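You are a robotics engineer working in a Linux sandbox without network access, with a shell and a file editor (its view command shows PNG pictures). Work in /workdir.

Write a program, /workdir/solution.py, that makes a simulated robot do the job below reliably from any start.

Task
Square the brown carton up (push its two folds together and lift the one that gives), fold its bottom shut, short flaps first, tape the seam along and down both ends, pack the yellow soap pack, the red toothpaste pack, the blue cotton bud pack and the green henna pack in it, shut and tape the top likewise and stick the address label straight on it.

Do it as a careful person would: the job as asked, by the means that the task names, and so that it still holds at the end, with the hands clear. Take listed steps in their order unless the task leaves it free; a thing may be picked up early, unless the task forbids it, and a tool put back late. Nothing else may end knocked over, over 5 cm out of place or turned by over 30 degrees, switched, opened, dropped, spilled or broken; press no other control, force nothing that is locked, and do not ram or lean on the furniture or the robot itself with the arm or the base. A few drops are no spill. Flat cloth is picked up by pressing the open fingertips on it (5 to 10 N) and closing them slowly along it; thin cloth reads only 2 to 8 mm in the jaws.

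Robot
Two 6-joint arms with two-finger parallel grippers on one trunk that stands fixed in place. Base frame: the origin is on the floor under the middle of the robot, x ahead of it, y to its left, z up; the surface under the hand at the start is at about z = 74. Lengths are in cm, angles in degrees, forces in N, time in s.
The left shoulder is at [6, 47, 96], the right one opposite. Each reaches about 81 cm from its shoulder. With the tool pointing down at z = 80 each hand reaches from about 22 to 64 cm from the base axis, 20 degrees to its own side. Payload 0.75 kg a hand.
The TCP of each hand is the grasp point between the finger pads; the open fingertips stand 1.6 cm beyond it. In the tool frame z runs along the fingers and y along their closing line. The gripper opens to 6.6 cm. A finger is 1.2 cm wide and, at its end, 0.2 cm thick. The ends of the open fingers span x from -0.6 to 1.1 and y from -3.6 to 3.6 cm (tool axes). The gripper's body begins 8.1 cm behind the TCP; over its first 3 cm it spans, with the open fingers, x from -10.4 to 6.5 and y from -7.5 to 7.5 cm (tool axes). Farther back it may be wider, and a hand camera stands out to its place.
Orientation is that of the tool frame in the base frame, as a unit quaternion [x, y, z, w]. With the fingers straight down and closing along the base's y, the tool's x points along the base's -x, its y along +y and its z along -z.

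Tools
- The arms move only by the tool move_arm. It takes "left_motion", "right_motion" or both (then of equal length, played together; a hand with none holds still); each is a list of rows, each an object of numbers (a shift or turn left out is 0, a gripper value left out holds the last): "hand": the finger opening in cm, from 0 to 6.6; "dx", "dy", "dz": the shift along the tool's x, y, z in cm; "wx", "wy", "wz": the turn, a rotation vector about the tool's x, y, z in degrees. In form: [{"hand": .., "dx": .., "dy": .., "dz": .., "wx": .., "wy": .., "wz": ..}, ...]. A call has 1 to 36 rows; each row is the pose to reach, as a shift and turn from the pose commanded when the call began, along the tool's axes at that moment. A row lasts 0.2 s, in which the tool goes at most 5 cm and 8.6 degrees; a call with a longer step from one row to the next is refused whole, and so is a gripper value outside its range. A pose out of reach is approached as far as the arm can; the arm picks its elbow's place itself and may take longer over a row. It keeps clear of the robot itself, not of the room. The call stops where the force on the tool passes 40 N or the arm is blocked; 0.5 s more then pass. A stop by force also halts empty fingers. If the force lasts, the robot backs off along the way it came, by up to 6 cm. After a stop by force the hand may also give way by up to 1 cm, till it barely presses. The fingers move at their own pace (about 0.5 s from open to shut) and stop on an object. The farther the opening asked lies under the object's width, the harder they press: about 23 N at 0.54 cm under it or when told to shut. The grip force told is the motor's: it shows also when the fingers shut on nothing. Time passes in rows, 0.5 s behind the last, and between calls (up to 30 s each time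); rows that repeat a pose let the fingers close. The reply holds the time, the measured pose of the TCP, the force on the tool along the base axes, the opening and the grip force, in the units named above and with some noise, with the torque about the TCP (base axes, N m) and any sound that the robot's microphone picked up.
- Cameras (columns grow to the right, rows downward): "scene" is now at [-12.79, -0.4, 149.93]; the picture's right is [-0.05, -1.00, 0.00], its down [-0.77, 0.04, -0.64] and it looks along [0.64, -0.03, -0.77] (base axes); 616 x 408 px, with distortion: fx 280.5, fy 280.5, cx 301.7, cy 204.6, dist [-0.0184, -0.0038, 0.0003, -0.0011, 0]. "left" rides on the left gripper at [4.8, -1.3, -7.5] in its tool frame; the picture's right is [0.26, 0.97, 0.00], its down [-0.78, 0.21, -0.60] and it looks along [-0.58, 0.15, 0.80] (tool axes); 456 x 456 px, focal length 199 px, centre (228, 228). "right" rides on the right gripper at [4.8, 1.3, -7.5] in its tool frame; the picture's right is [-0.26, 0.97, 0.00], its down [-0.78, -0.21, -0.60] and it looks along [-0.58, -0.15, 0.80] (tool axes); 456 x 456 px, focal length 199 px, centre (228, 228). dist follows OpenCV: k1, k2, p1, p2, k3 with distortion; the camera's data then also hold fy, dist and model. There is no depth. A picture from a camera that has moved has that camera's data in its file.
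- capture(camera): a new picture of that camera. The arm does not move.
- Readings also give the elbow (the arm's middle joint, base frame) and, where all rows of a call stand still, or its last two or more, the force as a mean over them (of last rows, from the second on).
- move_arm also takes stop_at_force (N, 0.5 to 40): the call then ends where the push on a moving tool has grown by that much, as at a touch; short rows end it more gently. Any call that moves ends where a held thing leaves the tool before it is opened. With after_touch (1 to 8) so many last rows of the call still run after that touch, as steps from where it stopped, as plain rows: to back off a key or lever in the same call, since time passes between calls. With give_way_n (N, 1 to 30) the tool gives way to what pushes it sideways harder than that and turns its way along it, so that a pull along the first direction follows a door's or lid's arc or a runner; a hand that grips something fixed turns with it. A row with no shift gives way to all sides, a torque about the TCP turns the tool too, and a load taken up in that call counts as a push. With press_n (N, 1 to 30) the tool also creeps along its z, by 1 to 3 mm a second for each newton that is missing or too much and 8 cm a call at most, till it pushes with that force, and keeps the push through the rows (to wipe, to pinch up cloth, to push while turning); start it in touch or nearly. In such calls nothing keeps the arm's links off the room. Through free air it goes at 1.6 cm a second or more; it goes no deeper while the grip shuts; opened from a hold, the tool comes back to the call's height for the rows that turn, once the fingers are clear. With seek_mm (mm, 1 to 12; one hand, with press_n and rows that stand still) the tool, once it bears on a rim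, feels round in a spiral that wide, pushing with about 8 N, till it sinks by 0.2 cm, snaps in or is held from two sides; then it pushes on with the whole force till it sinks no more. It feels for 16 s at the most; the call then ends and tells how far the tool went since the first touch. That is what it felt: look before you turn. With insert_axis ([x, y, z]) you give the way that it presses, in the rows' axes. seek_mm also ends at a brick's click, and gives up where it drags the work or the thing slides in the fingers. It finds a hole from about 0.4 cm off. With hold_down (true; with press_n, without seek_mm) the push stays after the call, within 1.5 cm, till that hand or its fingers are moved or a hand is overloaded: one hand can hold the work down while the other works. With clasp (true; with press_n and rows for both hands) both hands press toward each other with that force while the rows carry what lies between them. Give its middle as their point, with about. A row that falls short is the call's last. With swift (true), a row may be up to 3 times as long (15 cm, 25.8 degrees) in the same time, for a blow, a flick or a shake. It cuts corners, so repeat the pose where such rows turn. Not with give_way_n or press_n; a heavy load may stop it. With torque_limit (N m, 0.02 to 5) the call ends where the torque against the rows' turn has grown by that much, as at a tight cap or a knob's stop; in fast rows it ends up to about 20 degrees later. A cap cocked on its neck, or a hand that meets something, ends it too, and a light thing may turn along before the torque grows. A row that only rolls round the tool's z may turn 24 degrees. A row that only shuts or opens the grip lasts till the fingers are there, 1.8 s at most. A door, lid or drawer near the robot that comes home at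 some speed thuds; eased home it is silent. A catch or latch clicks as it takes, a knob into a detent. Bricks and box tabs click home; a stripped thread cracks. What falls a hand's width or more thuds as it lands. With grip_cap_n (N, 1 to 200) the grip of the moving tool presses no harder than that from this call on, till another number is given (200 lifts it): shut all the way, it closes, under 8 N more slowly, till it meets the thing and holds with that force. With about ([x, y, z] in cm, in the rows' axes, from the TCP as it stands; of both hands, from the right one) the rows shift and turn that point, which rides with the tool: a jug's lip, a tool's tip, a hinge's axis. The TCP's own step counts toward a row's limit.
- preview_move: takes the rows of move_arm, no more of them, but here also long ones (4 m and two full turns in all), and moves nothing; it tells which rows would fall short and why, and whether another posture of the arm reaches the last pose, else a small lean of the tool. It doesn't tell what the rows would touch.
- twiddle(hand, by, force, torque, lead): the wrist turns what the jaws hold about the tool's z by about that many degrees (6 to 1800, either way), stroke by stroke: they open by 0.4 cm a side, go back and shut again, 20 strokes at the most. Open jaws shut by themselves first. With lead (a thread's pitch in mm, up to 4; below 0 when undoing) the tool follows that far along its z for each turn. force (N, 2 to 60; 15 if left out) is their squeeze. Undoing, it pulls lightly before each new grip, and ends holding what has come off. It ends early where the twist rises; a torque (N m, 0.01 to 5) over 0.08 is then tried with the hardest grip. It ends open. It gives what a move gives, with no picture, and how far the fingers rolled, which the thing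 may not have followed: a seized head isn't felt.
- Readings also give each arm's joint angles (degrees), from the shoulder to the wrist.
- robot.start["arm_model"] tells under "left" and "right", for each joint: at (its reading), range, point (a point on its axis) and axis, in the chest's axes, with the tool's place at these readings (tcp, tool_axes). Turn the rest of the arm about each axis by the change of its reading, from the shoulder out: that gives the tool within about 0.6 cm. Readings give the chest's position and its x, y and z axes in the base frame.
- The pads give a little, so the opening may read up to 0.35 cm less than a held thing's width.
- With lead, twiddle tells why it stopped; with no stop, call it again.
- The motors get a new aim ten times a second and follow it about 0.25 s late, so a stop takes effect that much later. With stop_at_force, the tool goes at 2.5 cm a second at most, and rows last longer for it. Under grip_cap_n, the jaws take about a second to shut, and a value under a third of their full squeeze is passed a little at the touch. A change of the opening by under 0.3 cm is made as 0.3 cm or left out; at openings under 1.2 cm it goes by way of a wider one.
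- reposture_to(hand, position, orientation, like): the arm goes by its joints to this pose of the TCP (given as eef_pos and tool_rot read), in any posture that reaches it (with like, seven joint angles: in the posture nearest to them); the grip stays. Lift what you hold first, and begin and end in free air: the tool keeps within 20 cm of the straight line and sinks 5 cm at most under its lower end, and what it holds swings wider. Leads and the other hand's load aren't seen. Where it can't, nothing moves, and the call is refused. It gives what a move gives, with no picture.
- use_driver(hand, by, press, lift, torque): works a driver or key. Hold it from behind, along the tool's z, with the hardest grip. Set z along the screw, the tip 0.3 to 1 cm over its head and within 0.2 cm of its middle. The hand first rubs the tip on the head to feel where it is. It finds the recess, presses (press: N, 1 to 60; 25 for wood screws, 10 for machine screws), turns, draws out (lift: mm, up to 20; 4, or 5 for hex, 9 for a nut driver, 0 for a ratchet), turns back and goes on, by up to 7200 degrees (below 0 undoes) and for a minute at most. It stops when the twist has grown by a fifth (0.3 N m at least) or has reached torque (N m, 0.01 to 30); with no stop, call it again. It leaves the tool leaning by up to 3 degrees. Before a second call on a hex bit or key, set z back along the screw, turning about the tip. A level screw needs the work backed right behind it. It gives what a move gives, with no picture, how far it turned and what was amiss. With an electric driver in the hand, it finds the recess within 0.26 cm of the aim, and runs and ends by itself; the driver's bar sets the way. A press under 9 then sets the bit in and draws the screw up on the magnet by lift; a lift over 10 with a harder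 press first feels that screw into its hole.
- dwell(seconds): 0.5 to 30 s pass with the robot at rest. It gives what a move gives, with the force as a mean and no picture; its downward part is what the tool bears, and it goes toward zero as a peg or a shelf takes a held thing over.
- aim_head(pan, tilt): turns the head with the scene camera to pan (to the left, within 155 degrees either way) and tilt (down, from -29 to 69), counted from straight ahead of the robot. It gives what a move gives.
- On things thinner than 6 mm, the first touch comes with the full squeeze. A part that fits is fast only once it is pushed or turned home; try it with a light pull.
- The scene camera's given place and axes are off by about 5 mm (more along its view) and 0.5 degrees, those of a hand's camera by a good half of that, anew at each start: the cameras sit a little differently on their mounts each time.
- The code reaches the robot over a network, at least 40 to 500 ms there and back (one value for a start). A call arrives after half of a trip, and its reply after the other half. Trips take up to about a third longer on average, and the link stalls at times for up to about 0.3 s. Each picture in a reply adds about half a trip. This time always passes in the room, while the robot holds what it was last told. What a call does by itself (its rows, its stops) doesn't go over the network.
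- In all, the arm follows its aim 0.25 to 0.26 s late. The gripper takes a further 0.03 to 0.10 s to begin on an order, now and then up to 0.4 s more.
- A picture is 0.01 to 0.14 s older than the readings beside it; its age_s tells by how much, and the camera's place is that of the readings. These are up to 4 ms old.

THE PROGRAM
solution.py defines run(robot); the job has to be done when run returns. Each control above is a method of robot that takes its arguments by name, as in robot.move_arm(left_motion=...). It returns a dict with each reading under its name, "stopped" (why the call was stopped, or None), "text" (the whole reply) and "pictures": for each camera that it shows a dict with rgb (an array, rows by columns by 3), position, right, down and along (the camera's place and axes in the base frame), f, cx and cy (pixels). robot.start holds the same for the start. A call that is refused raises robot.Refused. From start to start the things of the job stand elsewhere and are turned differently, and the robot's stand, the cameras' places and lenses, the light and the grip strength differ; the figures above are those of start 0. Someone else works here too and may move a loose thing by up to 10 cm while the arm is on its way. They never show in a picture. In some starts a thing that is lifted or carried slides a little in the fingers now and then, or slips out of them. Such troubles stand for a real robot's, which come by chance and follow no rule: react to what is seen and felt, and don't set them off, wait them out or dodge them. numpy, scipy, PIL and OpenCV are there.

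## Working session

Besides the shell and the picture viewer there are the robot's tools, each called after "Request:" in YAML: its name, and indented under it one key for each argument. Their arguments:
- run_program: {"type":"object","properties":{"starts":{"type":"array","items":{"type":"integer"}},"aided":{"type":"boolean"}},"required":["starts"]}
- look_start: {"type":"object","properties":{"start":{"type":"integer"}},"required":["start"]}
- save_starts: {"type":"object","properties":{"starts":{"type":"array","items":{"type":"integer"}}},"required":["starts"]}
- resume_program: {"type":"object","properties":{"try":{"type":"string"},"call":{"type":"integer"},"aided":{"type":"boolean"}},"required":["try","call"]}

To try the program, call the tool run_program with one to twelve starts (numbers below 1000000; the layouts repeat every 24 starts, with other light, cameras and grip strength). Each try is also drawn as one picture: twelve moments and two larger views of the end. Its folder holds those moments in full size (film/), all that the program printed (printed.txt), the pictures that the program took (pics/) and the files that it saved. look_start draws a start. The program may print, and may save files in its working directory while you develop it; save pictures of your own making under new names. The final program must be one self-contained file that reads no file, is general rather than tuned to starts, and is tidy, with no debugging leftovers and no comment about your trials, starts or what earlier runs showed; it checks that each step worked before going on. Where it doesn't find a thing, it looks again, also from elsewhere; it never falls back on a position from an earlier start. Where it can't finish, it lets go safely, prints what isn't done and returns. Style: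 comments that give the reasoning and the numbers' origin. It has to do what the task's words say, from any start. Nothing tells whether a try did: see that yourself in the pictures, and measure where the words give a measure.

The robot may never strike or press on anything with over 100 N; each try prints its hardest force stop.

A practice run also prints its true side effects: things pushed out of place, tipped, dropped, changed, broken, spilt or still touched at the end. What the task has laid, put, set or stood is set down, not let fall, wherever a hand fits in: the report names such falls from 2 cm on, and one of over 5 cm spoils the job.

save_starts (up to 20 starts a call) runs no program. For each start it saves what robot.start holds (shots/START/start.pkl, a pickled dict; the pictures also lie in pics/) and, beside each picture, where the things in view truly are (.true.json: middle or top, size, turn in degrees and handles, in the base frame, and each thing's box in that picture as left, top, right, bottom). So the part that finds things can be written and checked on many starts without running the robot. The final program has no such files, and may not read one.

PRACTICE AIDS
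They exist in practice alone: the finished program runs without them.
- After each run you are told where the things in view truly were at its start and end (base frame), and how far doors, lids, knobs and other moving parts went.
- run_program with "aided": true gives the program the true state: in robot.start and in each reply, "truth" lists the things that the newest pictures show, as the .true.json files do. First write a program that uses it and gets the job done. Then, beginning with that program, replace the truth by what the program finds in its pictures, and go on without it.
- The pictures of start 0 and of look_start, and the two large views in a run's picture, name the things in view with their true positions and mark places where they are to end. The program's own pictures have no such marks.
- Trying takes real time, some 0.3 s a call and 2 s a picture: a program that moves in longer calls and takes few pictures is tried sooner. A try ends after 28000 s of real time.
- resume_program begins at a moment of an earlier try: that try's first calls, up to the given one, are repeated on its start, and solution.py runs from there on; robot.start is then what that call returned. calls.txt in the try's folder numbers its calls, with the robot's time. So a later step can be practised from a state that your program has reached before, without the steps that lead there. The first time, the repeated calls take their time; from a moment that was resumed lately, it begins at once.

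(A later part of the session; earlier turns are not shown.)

```bash
cd /workdir; cat src/dev.py mk.sh; cat m.py; cat t4.py | head -40; cat lay.py
```

```text
# ======== development only
import pickle, sys
np.set_printoptions(precision=1, suppress=True, linewidth=200)
FULL={"soap":"yellow soap pack","toothpaste":"red toothpaste pack","cotton buds":"blue cotton bud pack","henna":"green henna pack"}
def fmt(b): return f"{b.stance[:3]} {b.x:.1f},{b.y:.1f} y{b.yaw:.0f} c{b.corner:.0f} f{'/'.join(f'{a:.0f}' for a in b.flaps)}"
def true_carton(truth,expected):
    T={t['name'][13:]:t for t in truth if t['name'].startswith('brown carton')}
    th=next(((180-T[n]['now'] if n[0]=='b' else T[n]['now']) for n in ('left wall','right wall','back wall') if n in T),None)
    seen=th is not None
    if not seen: th=expected.corner if expected.stance==LYING else 90
    w=vec(cos(th),0,sin(th)); U=vec(1,0,0); V=vec(0,1,0); P=[];Q=[]
    for n,t in T.items():
        k=n.split()
        if k[-1:]!=['flap']: continue
        m={'left':-11*U,'right':11*U,'front':-7.5*w,'back':7.5*w}[k[0]]; e=(4.8 if k[0] in('front','back') else 4.42)*(1 if k[1]=='top' else -1)
        out={'left':vec(-sin(th),0,cos(th)),'right':vec(sin(th),0,-cos(th)),'front':vec(0,0,-1),'back':vec(0,0,1)}[k[0]]
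        ax=np.cross(V*np.sign(e),-out); p=m+e*V+0.175*out
        P+=[p+5*ax,p-5*ax]; Q+=[vec(*t['pivot'])+5*vec(*t['axis']),vec(*t['pivot'])-5*vec(*t['axis'])]
    if '' in T and 'inside' in T:
        c=vec(*T['']['centre']); d=vec(*T['inside']['top'])-c; h=heading(T['']['yaw'])
        if len(P)>=4:
            M=Rot.align_vectors(np.array(Q)-np.mean(Q,0),np.array(P)-np.mean(P,0))[0].as_matrix(); h=h*np.sign(h@M[:,0])
        elif np.cross(h,d)[2]*0+(np.cross(UP,h)@d if d[2]<6 else -np.cross(UP,h)@d)*(1 if d[2]>0 else -1)<0: h=-h
        m=-7.5*w-vec(0,0,.175); P+=[m,m+vec(0,-4.2,7.65)]; Q+=[c,c+d]
        if len(P)<6: P+=[m+8*U,m-8*U]; Q+=[c+8*h,c-8*h]
    if len(P)<4: return None
    P=np.array(P);Q=np.array(Q); R=Rot.align_vectors(Q-Q.mean(0),P-P.mean(0))[0].as_matrix(); c=Q.mean(0)-R@P.mean(0)
    u,v,n=R.T
    if abs(v[2])<0.5:
        m=c-7.5*R@w; b=Carton(LYING,m[0],m[1],azimuth(u),th); b.tilt=math.degrees(math.acos(min(1,n[2]))); b.unseen='' if seen else 'c'; return b
    s=1 if wrap(azimuth(u)-expected.yaw)**2<90**2 else -1
    end='top' if v[2]>0 else 'bottom'; L=np.cross(UP,s*u)@n>0
    order=(('left','right') if s>0 else ('right','left'))+(('back','front') if L else ('front','back'))
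    fl=[T[f'{o} {end} flap']['now'] if f'{o} {end} flap' in T else e for o,e in zip(order,expected.flaps)]
    a=R@w; k=(azimuth(a)-azimuth(s*u))%180
    b=Carton(UPRIGHT if v[2]>0 else INVERTED,c[0],c[1],expected.yaw+wrap(azimuth(s*u)-expected.yaw),k,fl); b.tilt=math.degrees(math.acos(min(1,abs(v[2])))); b.z=c[2]
    b.unseen=('' if seen else 'c')+''.join(str(i) for i,o in enumerate(order) if f'{o} {end} flap' not in T)
    return b
def true_gun(g,R):
    c=vec(*g['centre']); h=vec(*g['handles'][0])
    G=Rot.align_vectors([unit(c-h),-R[:,1]],[unit([9.4,1.7,0]),[0,1,0]],weights=[100,1])[0].as_matrix()
    return c+G@ROLLER,G
def ang(r): return ' '.join(f"{''.join(w[0] for w in t['name'].split()[2:])}{t['now']:.0f}" for t in sorted(r.get('truth',[]),key=lambda t:t['name']) if 'now' in t and (abs(t['now'])>1) and t['name'].split()[2:] not in (['back','wall'],['right','wall']))
def rel(job,side):
    b=true_carton(job.arms.last['truth'],job.box); d=job.where(side)-b.centre
    return vec(d@b.u,d@b.n,d[2]-4.8),job.arms.pose(side)[0]-job.arms.cmd[side][0]
class TruthEyes:
    def __init__(s,arms): s.arms=arms; s.robot=arms.robot
    def T(s,cam='scene'): return {t['name']:t for t in s.robot.capture(camera=cam)['truth']}
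    def survey(s):
        s.arms.last=s.robot.aim_head(pan=0,tilt=48); b=s.T()['beige parts board']
        return b['centre'][0]-(21.5 if abs(b['yaw'])>45 else 12), b['centre'][1]-(6.6 if abs(b['yaw'])>45 else 13.2)
    def flat_carton(s): return s.carton(Carton(LYING,40,0,-90,2))
    def carton(s,expected):
        b=true_carton(s.T().values(),expected)
        if b is None: print('   unseen'); return expected
        print('  ',fmt(b),f't{b.tilt:.0f}' if b.tilt>2 else '','?'+b.unseen if b.unseen else ''); return b
    def gun(s):
        T=s.T(); g=T.get('red tape gun')
        if g: return vec(*g['centre']),g['yaw']
        l=T['address label']; return vec(*l['centre'])+turn(UP,l['yaw']+90)@vec(-3.5,13.8,-4.6),l['yaw']+90
    def gun_close(s,c,yaw):
        g=s.T('right').get('red tape gun'); return (vec(*g['centre']),g['yaw']) if g else (c,yaw)
    def held_gun(s):
        s.T('right'); g=s.T().get('red tape gun')
        if not g: print('   gun unseen'); return getattr(s,'hg',(vec(12.3,3.5,14.1),aim(0,38,180).T))
        p,R=s.arms.pose('right'); r,G=true_gun(g,R); H=R.T@G
        print('   gun',R.T@(r-p),f'{math.degrees(math.acos(H[2,0])):.0f}'); s.hg=R.T@(r-p),H; return s.hg
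    def pack(s,name): t=s.T()[FULL[name]]; return vec(*t['centre']),wrap(t['yaw']+30,180)-30
    def pack_close(s,name,c,yaw):
        t=s.T('left').get(FULL[name]); return (vec(*t['centre']),yaw+wrap(t['yaw']-yaw,180)) if t else (c,yaw)
    def label(s): t=s.T()['address label']; return vec(*t['centre']),t['yaw']+90
class Log:
    def __init__(s,robot): s.r=robot; s.start=robot.start; s.Refused=robot.Refused; s.log=[]; s.job=None; s.memo=None
    def __getattr__(s,n):
        f=getattr(s.r,n)
        def g(**k):
            before=dict(s.job.arms.cmd) if s.job else None
            r=f(**k)
            e={a:b for a,b in r.items() if a not in('pictures','text')}
            fr=sys._getframe(1); st=[]
            while fr: st.append((fr.f_code.co_name,fr.f_lineno)); fr=fr.f_back
            e.update(bias=dict(s.job.arms.bias) if s.job else None,call=n,args=k,cmd0=before,memo=s.memo,stack=st[:9]); s.memo=None
            if n=='capture':
                e['pic']=dict(r['pictures'][k['camera']]); e['cmd0']=before
                if not FAKE: e['pic']['rgb']=cv2.imencode('.png',e['pic']['rgb'])[1].tobytes()
                fr=sys._getframe(1)
                while fr:
                    if 'expected' in fr.f_locals and fr.f_locals['expected'] is not None: b=fr.f_locals['expected']; e['expected']=(b.stance,b.x,b.y,b.yaw,b.corner,b.flaps); break
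                    fr=fr.f_back
            if r.get('heard') and VERB: print('   heard',str(r['heard'])[:20],BASE+len(s.log)+1)
            s.log.append(e)
            return r
        return g
FAKE=False; VERB=False; BASE=0; FIRST=0; LAST=99; STATE=None
def enc(v):
    if isinstance(v,Carton): return ('C',v.stance,float(v.x),float(v.y),float(v.yaw),float(v.corner),tuple(map(float,v.flaps)))
    if isinstance(v,np.ndarray): return ('A',v.tolist())
    if isinstance(v,dict): return ('D',{k:enc(x) for k,x in v.items()})
    if isinstance(v,(tuple,list)): return ('T',[enc(x) for x in v])
    return ('V',v.item() if isinstance(v,np.generic) else v)
def dec(v):
    return Carton(*v[1:]) if v[0]=='C' else np.array(v[1]) if v[0]=='A' else {k:dec(x) for k,x in v[1].items()} if v[0]=='D' else tuple(dec(x) for x in v[1]) if v[0]=='T' else v[1]
def run(robot):
    L=Log(robot); job=Job(L); L.job=job
    if STATE:
        S=dec(STATE); job.arms.cmd=S.pop('cmd'); job.arms.sent=dict(job.arms.cmd); job.arms.__dict__.update(S.pop('arms',{})); job.eyes.__dict__.update(S.pop('eyes')); job.__dict__.update(S); open('base.txt','w').write(str(BASE))
    try:
        for i,(name,f) in enumerate(job.steps()):
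            if i<FIRST: continue
            if i>FIRST or i==0:
                if i:
                    S={k:v for k,v in job.__dict__.items() if k not in('robot','arms','eyes')}; S['cmd']=job.arms.cmd; S['arms']={k:getattr(job.arms,k) for k in('sent','bias','drag')}
                    S['eyes']={k:v for k,v in job.eyes.__dict__.items() if k in getattr(job.eyes,'KEEP',())}
                    L.memo=(i,enc(S)); job.arms.last=L.dwell(seconds=0.5)
            if i>LAST: break
            print(f"#{i} {name[:22]} @{BASE+len(L.log)} t={job.arms.last.get('t',0):.0f}")
            f()
    except Trouble as t: print('FAILED',str(t)[:200])
    except Exception as t:
        import traceback; print(''.join(traceback.format_tb(t.__traceback__)[-2:]),repr(t)[:300])
    finally:
        if not FAKE: pickle.dump(L.log,open('log.pkl','wb'))
#!/bin/bash
# mk.sh [truth|see] [RUN STAGE] [LAST] : builds solution.py for development
cd /workdir; M=$1
python3 - "$@" <<'P' > exp/_cfg.py
import sys,glob,pickle,os
a=sys.argv[1:]
if a[0]=='truth': print('Eyes=TruthEyes')
if len(a)>2 and a[1]!='-':
    r,_,st=a[1].partition('_'); d=glob.glob(f'runs/{int(r):03d}_start'+(st or '*'))[0]; L=pickle.load(open(d+'/log.pkl','rb')); base=int(open(d+'/base.txt').read()) if os.path.exists(d+'/base.txt') else 0
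    k,e=next((k,e) for k,e in enumerate(L) if e.get('memo') and e['memo'][0]==int(a[2]))
    print(f"STATE={e['memo'][1]!r}\nBASE={base+k+1}\nFIRST={a[2]}"); print('resume',d,base+k+1,file=sys.stderr)
if len(a)>3: print(f'LAST={a[3]}')
P
E=src/eyes.py; [ -f $E ] || E=
cat src/core.py src/model.py $E src/job.py src/dev.py exp/_cfg.py $EXTRA > solution.py; python3 -m py_compile solution.py
#!/usr/bin/env python3
"""m.py out cols scale file[:x0,y0,x1,y1][@rot] ... : montage"""
import sys
from PIL import Image, ImageDraw
out,cols,scale=sys.argv[1],int(sys.argv[2]),float(sys.argv[3])
ims=[]
import os
if os.path.exists("/workdir/v/"+out+".png"): os.remove("/workdir/v/"+out+".png")
for a in sys.argv[4:]:
    rot=0;g=1
    if '^' in a: a,g=a.split('^'); g=float(g)
    if '@' in a: a,rot=a.split('@'); rot=int(rot)
    box=None
    if ':' in a: a,b=a.split(':'); box=tuple(map(int,b.split(',')))
    m=Image.open(a).convert('RGB')
    if box: m=m.crop(box)
    if rot: m=m.rotate(rot,expand=True)
    if g!=1: m=m.point(lambda v:int(255*(v/255)**(1/g)))
    m=m.resize((int(m.width*scale),int(m.height*scale)),Image.LANCZOS)
    ImageDraw.Draw(m).text((2,2),a.split('/')[-1][:-4],fill=(255,255,0))
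    ims.append(m)
w=max(m.width for m in ims);h=max(m.height for m in ims)
W=Image.new('RGB',(w*cols,h*((len(ims)+cols-1)//cols)))
for i,m in enumerate(ims): W.paste(m,(i%cols*w,i//cols*h))
W.save('/workdir/v/'+out+'.png'); print(W.size)
import pickle,numpy as np,cv2,sys
from PIL import Image
def proj(c,P):
    P=np.asarray(P,float)-c['position']; X=np.stack([P@np.array(c[k]) for k in('right','down','along')],-1)
    x,y=X[...,0]/X[...,2],X[...,1]/X[...,2]; r=x*x+y*y; k1,k2,p1,p2,k3=c.get('dist',[0]*5); f=1+k1*r+k2*r*r+k3*r**3
    return np.stack([c['cx']+c['f']*(x*f+2*p1*x*y+p2*(r+2*x*x)),c['cy']+c.get('fy',c['f'])*(y*f+p1*(r+2*y*y)+2*p2*x*y)],-1)
if __name__=='__main__':
  ims=[]
  for s in range(20):
    d=pickle.load(open(f'shots/{s}/start.pkl','rb')); c=d['pictures']['scene']
    X,Y=np.meshgrid(np.arange(90,10,-0.4),np.arange(70,-70,-0.4),indexing='ij'); uv=proj(c,np.stack([X,Y,0*X+74],-1)).astype(np.float32)
    m=cv2.remap(c['rgb'],uv[...,0],uv[...,1],1); m=np.clip(m*(170/np.percentile(m,90)),0,255).astype(np.uint8)
    for x in (20,30,40,60): m[int((90-x)/.4),::4]=(255,0,0)
    m[::4,175]=(255,0,0); cv2.putText(m,str(s),(2,14),0,0.5,(255,255,0))
    ims.append(m); print(s,np.round(c['position'],1),round(c['f']),d['head pan, tilt'],c['rgb'].shape,np.round(d['chest position'],1),end=' | ')
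  Image.fromarray(np.vstack([np.hstack(ims[i:i+4]) for i in range(0,20,4)])).save('v/t.png')
import json,glob,numpy as np
exec(open('src/core.py').read())
def things(S):
    T={}
    for f in glob.glob(f'/workdir/shots/{S}/pics/*.true.json'):
        d=json.load(open(f)); d=d if isinstance(d,list) else d.get('things',d)
        for t in d: T[t['name']]=t
    return T
def corners(t): return np.array([vec(*t['centre'])+turn(UP,t['yaw'])@(vec(a,b,0)*t['size'])/2 for a in(-1,1) for b in(-1,1)])
if __name__=='__main__':
  for S in range(20):
    T=things(S); o=f'{S:2d} '
    c=T.get('brown carton'); o+=f"C{c['centre'][0]:.0f},{c['centre'][1]:.0f},{c['yaw']:.0f} " if c else 'C? '
    b=T.get('beige parts board')
    if b: P=corners(b); o+=f"beige x{P[:,0].min():.0f}..{P[:,0].max():.0f} y>{P[:,1].min():.1f} yaw{b['yaw']:.0f} "
    P=np.vstack([corners(t) for n,t in T.items() if n.endswith('pack')]); o+=f"packs x>{P[:,0].min():.0f} y>{P[:,1].min():.1f} "
    l=T['address label']; gy=l['yaw']+90; g=vec(*l['centre'])+turn(UP,gy)@vec(-3.2,13.8,0); r=g+turn(UP,gy)@vec(3.6,1,0)
    k=[g+turn(UP,gy)@vec(a,-6.8+13.3,0) for a in(-16,16)]
    o+=f"roll {r[0]:.0f},{r[1]+5.3:.1f} black edge y {k[0][1]:.1f}@{k[0][0]:.0f} {k[1][1]:.1f}@{k[1][0]:.0f}"
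    print(o, T.get('black parts board',{}).get('size',''))
```

View /workdir/runs/063_start2/film.png

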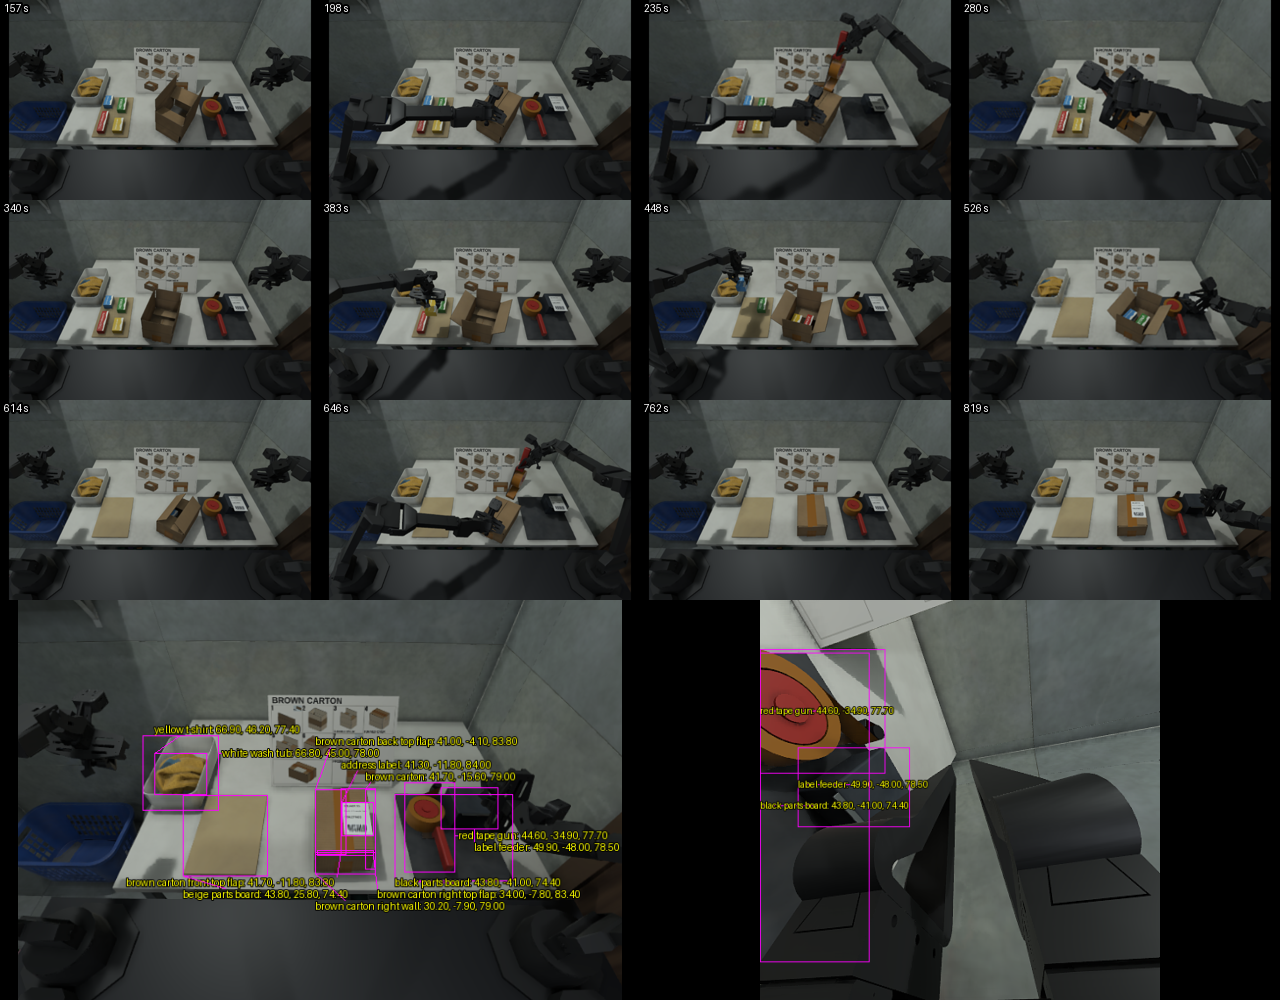

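```bash
cd /workdir; ls runs/063_start2/pics | tail -20; ls runs/063_start2/film; cat runs/063_start2/printed.txt | tail -60; cat lg.py
```

```text
315_right.json
315_right.png
316_scene.json
316_scene.png
319_right.json
319_right.png
320_scene.json
320_scene.png
345_right.json
345_right.png
346_scene.json
346_scene.png
352_scene.json
352_scene.png
366_scene.json
366_scene.png
368_scene.json
368_scene.png
390_scene.json
390_scene.png
00_157s.png
01_198s.png
02_235s.png
03_280s.png
04_340s.png
05_383s.png
06_448s.png
07_526s.png
08_614s.png
09_646s.png
10_762s.png
11_819s.png
#4 shutting and taping th @71 t=158
   bot 39.1,-11.7 y-32 c87 f95/106/54/53  ?02
   gun [12.2  3.5 14.2] 39
   gun [11.   3.5 15.3] 35
   heard rip, rip 99
   heard rip, rip, rip, rip 101
   heard rip, rip, rip, rip 105
   heard rip, rip 108
   heard snap 110
   gun [10.6  5.5 15.3] 36
   bot 39.1,-11.7 y-32 c87 f90/107/90/91  ?02
#5 turning it over @123 t=304
   upr 38.0,-3.1 y-15 c90 f0/0/-0/-1  ?c0
#6 packing @139 t=342
   upr 38.0,-3.2 y-17 c90 f0/0/-54/-48  ?c0
   upr 37.9,-3.1 y-18 c93 f-0/0/-54/-48  ?13
   upr 37.9,-3.0 y-18 c93 f-0/0/-54/-48  ?13
   upr 38.3,-3.3 y-18 c93 f-0/0/-54/-48  ?01
   upr 38.3,-3.3 y-18 c93 f-0/0/-54/-48  ?3
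   upr 38.3,-3.4 y-17 c90 f-0/0/-54/-48  ?c0
#7 shutting and taping th @233 t=500
   upr 38.4,-11.9 y-32 c93 f-0/0/-54/-48  ?02
   upr 38.6,-12.4 y-32 c90 f89/96/46/51  ?c
   gun [12.2  3.5 14. ] 39
   gun [12.   3.2 14.1] 38
   heard rip 287
   heard rip, snap, rip, rip 288
   heard rip, rip, rip, rip 290
   heard rip, rip, rip 296
   heard snap 300
   gun [11.8  5.2 14.1] 39
   upr 38.7,-12.4 y-33 c93 f90/96/90/90  
#8 moving it for the labe @317 t=733
   upr 41.4,-7.9 y0 c90 f90/96/90/90  ?c2
#9 sticking the label on @331 t=763
   upr 41.4,-8.0 y-0 c93 f90/96/90/90  
#!/usr/bin/env python3
"""lg.py RUN from to : list calls"""
import sys,pickle,glob,os,numpy as np
from scipy.spatial.transform import Rotation as Rot
np.set_printoptions(precision=1,suppress=True,linewidth=220)
def load(r):
    r,_,st=str(r).partition('_'); d=glob.glob(f'/workdir/runs/{int(r):03d}_start'+(st or '*'))[0]; L=pickle.load(open(d+'/log.pkl','rb')); base=int(open(d+'/base.txt').read()) if os.path.exists(d+'/base.txt') else 0
    src=open(d+'/solution.py').read().split('\n'); off=next(i for i,l in enumerate(src) if '- the job' in l)-2
    return d,L,base,off
def ang(r): return ' '.join(f"{''.join(w[0] for w in t['name'].split()[2:])}{t['now']:.0f}" for t in sorted(r.get('truth',[]),key=lambda t:t['name']) if 'now' in t and (abs(t['now'])>3) and t['name'].split()[2:] not in (['back','wall'],['right','wall']))
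if __name__=='__main__':
    d,L,base,off=load(sys.argv[1]); a,b=int(sys.argv[2]),int(sys.argv[3]); sides=sys.argv[4] if len(sys.argv)>4 else ''
    for k,e in enumerate(L):
        n=base+k+1
        if not a<=n<=b: continue
        nm,l=next(((n_,l) for n_,l in e['stack'] if n_ not in('g','play','go','travel','repost','park','settle','T','picture','shot')),('?',0))
        o=f"{n} {nm[:8]}:{l-off} "+(e['args']['camera'] if e['call']=='capture' else '' if e['call']=='move_arm' else e['call'][:6])
        if e.get('stopped'): o+=' STOP '+e['stopped'][15:60]
        if e.get('heard'): o+=' '+str(e['heard'])[:12]
        nxt=L[k+1]['cmd0'] if k+1<len(L) else None
        for s in('left','right'):
            if s+'_eef_pos' in e and (s+'_motion' in e['args'] or s[0] in sides):
                p=np.array(e[s+'_eef_pos']); R=Rot.from_quat(e[s+'_tool_rot']).as_matrix(); o+=f" {s[0]}{p+R@[.25,0,1.6]}"+(f"e{p-nxt[s][0]}" if nxt else '')+f"o{e[s+'_opening']:.1f}"
        T={t['name']:t for t in e.get('truth',[])}; c=T.get('brown carton')
        if c: o+=f" C{c['centre']}y{c['yaw']:.0f}t{c.get('tilt')}"
        if 'a' in sides: o+=' '+ang(e)
        for key in sys.argv[5:]:
            for nme,t in T.items():
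                if key in nme: o+=f" {key}{t['centre']}y{t.get('yaw')}t{t.get('tilt')}"
        print(o)
```

```bash
cd /workdir; ls runs/063_start2/pics | grep png | tr '\n' ' '; python3 m.py t 3 3.2 runs/063_start2/pics/390_scene.png:270,160,400,300^1.6 runs/063_start2/pics/352_scene.png:290,160,420,300^1.6 runs/063_start2/pics/366_scene.png:270,160,400,300^1.6; python3 lg.py 63 280 303 r
```

```text
104_scene.png 107_scene.png 110_right.png 117_right.png 118_scene.png 121_right.png 122_scene.png 145_right.png 146_scene.png 152_scene.png 169_scene.png 182_scene.png 184_scene.png 187_left.png 194_scene.png 204_scene.png 207_left.png 214_scene.png 224_scene.png 227_left.png 234_scene.png 244_scene.png 247_left.png 254_scene.png 264_scene.png 278_scene.png 305_scene.png 308_scene.png 311_right.png 315_right.png 316_scene.png 319_right.png 320_scene.png 345_right.png 346_scene.png 352_scene.png 366_scene.png 368_scene.png 390_scene.png (1248, 448)
280 held_gun:714 right C[34.8, -19.0, 79.0]y147t90
281 held_gun:714 scene C[34.8, -19.0, 79.0]y147t90
282 step:490  r[ 53.9 -20.5 106.7]e[-0.2 -0.2 -0.9]o2.2 C[34.8, -19.0, 79.0]y147t90
283 tape_far:455  r[ 57.9 -22.7  99.6]e[ 0.2 -0.1 -0.1]o2.2 C[34.8, -19.0, 79.0]y147t90
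284 held_gun:714 right C[34.8, -19.0, 79.0]y147t90
285 held_gun:714 scene C[34.8, -19.0, 79.0]y147t90
286 tape_far:461  r[ 59.7 -23.7  94.1]e[ 0.1 -0.1 -0.1]o2.2 C[34.8, -19.0, 79.0]y147t90
287 tape_far:462  rip r[ 56.5 -21.3  93.8]e[ 1.4 -2.1 -0.7]o2.4 C[34.8, -19.0, 79.0]y147t90
288 tape_far:464  rip, snap, r r[ 56.1 -21.1  98.9]e[ 1.4 -2.1 -1. ]o2.4 C[34.8, -19.0, 79.0]y147t90
289 step:492  r[ 52.1 -18.8 102.9]e[ 0.3  0.  -0.8]o2.2 C[34.8, -19.0, 79.0]y147t90
290 step:493  rip, rip, ri r[ 37.1  -9.4 103.3]e[0.4 0.1 1.2]o2.2 C[34.8, -19.0, 79.0]y147t90
291 step:494  l[37.7  3.4 87.2]e[ 0.5  0.2 -0.2]o5.0 r[ 37.   -9.4 103.3]e[0.3 0.1 1.3]o2.2 C[34.8, -19.0, 79.0]y147t90
292 step:495  l[39.3  0.8 88.6]e[0.4 0.1 0.2]o0.0 r[ 37.1  -9.4 103.3]e[0.3 0.1 1.3]o2.2 C[34.8, -19.0, 79.0]y147t90
293 step:495 repost r[ 37.   -9.4 103.3]e[0.3 0.1 1.3]o2.2 C[34.8, -19.0, 79.0]y147t90
294 step:495  l[46.2 -5.7 88. ]e[0.6 0.5 0.3]o0.0 r[ 37.   -9.4 103.3]e[0.3 0.1 1.3]o2.2 C[34.8, -19.0, 79.0]y147t90
295 step:496  l[43.4 -9.7 84.9]e[ 0.7 -1.4  4.1]o0.0 r[ 37.   -9.5 103.3]e[0.3 0.  1.3]o2.2 C[34.8, -19.0, 79.0]y147t90
296 step:497  rip, rip, ri r[19.3  1.6 97.2]e[0.4 0.3 1.1]o2.4 C[34.8, -19.0, 79.0]y147t90
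297 step:498  l[ 41.4 -12.7  84.8]e[ 1.1 -1.8  5.8]o0.0 r[19.2  1.7 97.2]e[0.4 0.4 1.2]o2.4 C[34.8, -19.0, 79.0]y147t90
298 step:499  r[16.2  3.5 94.2]e[-0.1  0.  -0.3]o2.2 C[34.8, -19.0, 79.0]y147t90
299 step:500  r[17.5  3.  90.3]e[-1.8  0.6 -0. ]o2.2 C[34.8, -19.0, 79.0]y147t90
300 step:502  snap r[18.9  1.6 96.5]e[-0.2  0.  -0.8]o2.2 C[34.8, -19.0, 79.0]y147t90
301 step:503  r[ 19.2   1.4 107.7]e[-0.4  0.1 -0.8]o2.2 C[34.8, -19.0, 79.0]y147t90
302 step:504  l[45.8 -6.  90.9]e[ 0.1 -0.  -0.9]o0.0 r[ 19.2   1.4 107.9]e[-0.4  0.1 -0.7]o2.2 C[34.8, -19.0, 79.0]y147t90
303 step:505  l[ 56.    1.8 102. ]e[ 0.3 -0.1 -0.8]o0.0 r[ 19.2   1.4 108. ]e[-0.4  0.1 -0.5]o2.2 C[34.8, -19.0, 79.0]y147t90
```

View /workdir/v/t.png

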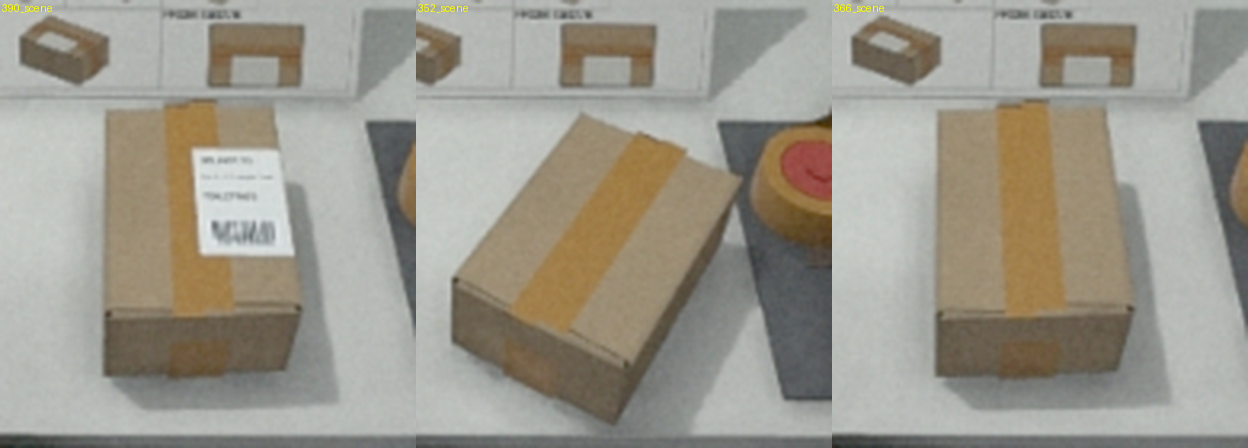

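```bash
cd /workdir; cat gl.py; echo; python3 gl.py 63 284 301; echo; python3 gl.py 63 97 111; cat gf.py
```

```text
#!/usr/bin/env python3
"""gl.py RUN from to: true roller path in the carton's frame"""
import sys
from lg import *
G={}; exec(open('/workdir/solution.py').read(),G); globals().update({k:G[k] for k in 'true_carton true_gun Carton vec UP INVERTED azimuth math wrap'.split()})
d,L,base,off=load(sys.argv[1]); a,b=int(sys.argv[2]),int(sys.argv[3])
for k,e in enumerate(L):
    n=base+k+1
    T={t['name']:t for t in e.get('truth',[])}
    if not a<=n<=b or 'right_eef_pos' not in e or 'red tape gun' not in T: continue
    box=true_carton(e['truth'],Carton(INVERTED,40,-10,-32)); R=Rot.from_quat(e['right_tool_rot']).as_matrix(); p=np.array(e['right_eef_pos'])
    if box is None: continue
    r,A=true_gun(T['red tape gun'],R); q=r-box.top
    nm,l=next(((n_,l) for n_,l in e['stack'] if n_ not in('g','play','go','travel','repost','park','settle','T','picture','shot')),('?',0))
    print(n,l,'roller',vec(-q@box.u,q@box.n,q[2]),'pitch %.0f'%math.degrees(math.atan2(-A[2,0],A[:,0]@box.u)),'lean %.0f'%math.degrees(math.asin(A[:,0]@box.n)),'inhand',R.T@(r-p),'F',np.array(e['right_force'])@np.c_[box.u,box.n,UP],'box %.1f %.1f %.0f'%(box.x,box.y,box.yaw),e.get('heard',''))

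286 808 roller [-14.9   0.2  -5. ] pitch 111 lean -0 inhand [11.8  3.4 14.2] F [-16.3 -13.7  -5.1] box 38.7 -12.4 -33 
287 809 roller [-12.9   0.4  -6.4] pitch 104 lean -1 inhand [12.2  1.  14.5] F [22.6 15.3 -6.1] box 38.7 -12.4 -33 rip
288 811 roller [-13.   -0.   -1.6] pitch 102 lean -2 inhand [12.3  1.  14.4] F [  7.6   1.9 -12.2] box 38.6 -12.4 -33 rip, snap, rip, rip
289 839 roller [-9.8 -0.2  1.7] pitch 97 lean -1 inhand [12.3  3.3 14.3] F [12.3 16.7 -1.1] box 38.7 -12.4 -33 
290 840 roller [ 3.9 -0.1  1.2] pitch 82 lean -0 inhand [12.5  4.  14.1] F [ 2.1 12.4  3.7] box 38.7 -12.4 -33 rip, rip, rip, rip
291 841 roller [4.  0.  1.3] pitch 83 lean 0 inhand [12.4  4.  14.2] F [1.7 9.8 6.2] box 38.7 -12.4 -33 
292 842 roller [ 3.9 -0.2  1.2] pitch 82 lean -0 inhand [12.6  3.9 14.1] F [0.8 8.9 5.7] box 38.7 -12.4 -33 
293 842 roller [ 3.9 -0.1  1.3] pitch 83 lean -0 inhand [12.6  3.9 14.1] F [1.4 8.7 4.9] box 38.7 -12.4 -33 
294 842 roller [ 3.9 -0.1  1.3] pitch 83 lean -0 inhand [12.6  3.9 14.1] F [2.4 8.2 5.3] box 38.7 -12.4 -33 
295 843 roller [ 4.  -0.2  1.2] pitch 82 lean -0 inhand [12.6  3.9 14.1] F [1.7 6.1 4.5] box 38.7 -12.4 -33 
296 844 roller [10.  -1.4  1.5] pitch 29 lean -2 inhand [13.5  1.6 14.1] F [ 9.2 -8.5  5.5] box 38.7 -12.4 -33 rip, rip, rip
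297 845 roller [10.1 -1.1  1.5] pitch 29 lean -1 inhand [13.3  1.6 14.2] F [ 6.3 -6.3  5.7] box 38.7 -12.4 -33 
298 846 roller [14.3 -1.9 -2.5] pitch 33 lean -4 inhand [13.3  5.2 13.6] F [ 0.9 -0.7 -0.3] box 38.7 -12.4 -33 
299 847 roller [12.9 -1.8 -6.2] pitch 32 lean -4 inhand [13.3  5.5 13.4] F [-6.6 -0.5  2.8] box 38.7 -12.4 -33 
300 849 roller [19.7 -1.7 -5.2] pitch 64 lean -3 inhand [12.9  5.4 13.7] F [-11.1  14.2  -7.9] box 38.7 -12.4 -33 snap
301 850 roller [20.2 -1.8  5.8] pitch 67 lean -3 inhand [12.8  5.6 13.7] F [ -2.7   2.  -10.9] box 38.7 -12.4 -33 

97 808 roller [-14.8   0.2  -5. ] pitch 112 lean -0 inhand [11.   3.8 15.3] F [-20.6 -17.1 -11.7] box 39.1 -11.7 -32 
98 809 roller [-12.9   0.4  -6.3] pitch 106 lean -1 inhand [11.3  1.6 15.6] F [21.5 15.2 -3.7] box 39.1 -11.7 -32 
99 811 roller [-13.1   0.2  -1.4] pitch 103 lean -1 inhand [11.4  1.5 15.6] F [ -1.5  -9.  -13.7] box 39.1 -11.7 -32 rip, rip
100 839 roller [-10.7   0.1   1.7] pitch 96 lean -1 inhand [11.2  3.3 15.6] F [15.6 20.9  5.8] box 39.1 -11.7 -32 
101 840 roller [2.8 0.5 1.3] pitch 81 lean 0 inhand [11.3  3.9 15.6] F [ 2.1 10.3  5.3] box 39.1 -11.7 -32 rip, rip, rip, rip
102 841 roller [3.  0.4 1.3] pitch 81 lean 0 inhand [11.4  4.  15.5] F [ 2.4 11.1  7.3] box 39.1 -11.7 -32 
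103 842 roller [3.  0.4 1.3] pitch 81 lean 0 inhand [11.3  4.  15.5] F [1.2 8.8 5.6] box 39.1 -11.7 -32 
104 843 roller [3.  0.6 1.3] pitch 81 lean 1 inhand [11.2  4.  15.7] F [2.9 9.4 6.4] box 39.1 -11.7 -32 
105 844 roller [ 9.6 -0.4  1.5] pitch 29 lean -1 inhand [12.   2.1 15.6] F [ 9.  -9.3  2.5] box 39.1 -11.7 -32 rip, rip, rip, rip
106 845 roller [ 9.6 -0.4  1.5] pitch 29 lean -1 inhand [12.   2.  15.6] F [ 7.6 -8.1  3.2] box 39.1 -11.7 -32 
107 846 roller [13.6 -0.3 -2.1] pitch 32 lean -1 inhand [11.5  5.5 15.4] F [-2.2  0.4  0.9] box 39.1 -11.7 -32 
108 847 roller [12.6 -0.4 -6. ] pitch 32 lean -2 inhand [11.8  5.9 15. ] F [-8.9  0.9  2.4] box 39.1 -11.7 -32 rip, rip
109 849 roller [19.4 -0.4 -5. ] pitch 64 lean -1 inhand [11.4  5.8 15.1] F [-8.  10.  -5.8] box 39.1 -11.7 -32 
110 850 roller [19.6 -0.2  6.6] pitch 67 lean -0 inhand [11.2  5.7 15.3] F [  9.  -14.3 -14.8] box 39.1 -11.7 -32 snap
111 851 roller [19.6 -0.2  6.6] pitch 67 lean -0 inhand [11.2  5.7 15.3] F [  8.8 -13.4 -13.1] box 39.1 -11.7 -32 
#!/usr/bin/env python3
"""gf.py RUN from to: measured roller vs wanted, in carton frame, with force from the joint lag"""
import sys
from lg import *
G={}; exec(open('/workdir/solution.py').read(),G); globals().update({k:G[k] for k in 'true_carton true_gun Carton vec UP INVERTED azimuth math wrap posture jacobian STIFFNESS arm_chain'.split()})
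d,L,base,off=load(sys.argv[1]); a,b=int(sys.argv[2]),int(sys.argv[3]); OFF=vec(12.5,3.3,14.3)
for k,e in enumerate(L[:-1]):
    n=base+k+1
    T={t['name']:t for t in e.get('truth',[])}
    if not a<=n<=b or 'right_motion' not in e['args'] or 'red tape gun' not in T: continue
    box=true_carton(e['truth'],Carton(INVERTED,40,-10,-32)); R=Rot.from_quat(e['right_tool_rot']).as_matrix(); p=np.array(e['right_eef_pos'])
    if box is None: continue
    M=np.c_[-box.u,box.n,UP]
    r,A=true_gun(T['red tape gun'],R); cp,cR=L[k+1]['cmd0']['right']
    q=np.delete(np.array(e['right_joint angles']),2); qm=posture('right',p,R,near=q,margin=-20); qc=posture('right',cp,cR,near=q,margin=-20)
    J=jacobian('right',qm); Jr=J[:3]+np.cross(J[3:].T,R@OFF).T
    w=1/(STIFFNESS*np.radians([.15,.5,.45,.4,.3,.6]))
    F=np.linalg.lstsq(Jr.T/100*w[:,None],STIFFNESS*np.radians(qc-qm)*w,rcond=None)[0]
    print(n,'true',(r-box.top)@M,'read',(p+R@OFF-box.top)@M,'cmd',(cp+cR@OFF-box.top)@M,'lag',qc-qm,'F',F@M,'hand',R.T@(r-p),e.get('heard') or '')
```

```bash
cd /workdir; P=runs/063_start2/pics; python3 m.py t 3 1 $P/311_right.png^1.5 $P/315_right.png^1.5 $P/319_right.png^1.5 $P/110_right.png^1.5 $P/121_right.png^1.5 $P/345_right.png^1.5; python3 m.py t2 3 2 $P/316_scene.png:270,20,500,290^1.5 $P/320_scene.png:270,20,500,290^1.5 $P/346_scene.png:270,20,500,290^1.5
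```

```text
(1368, 912)
(1380, 540)
```

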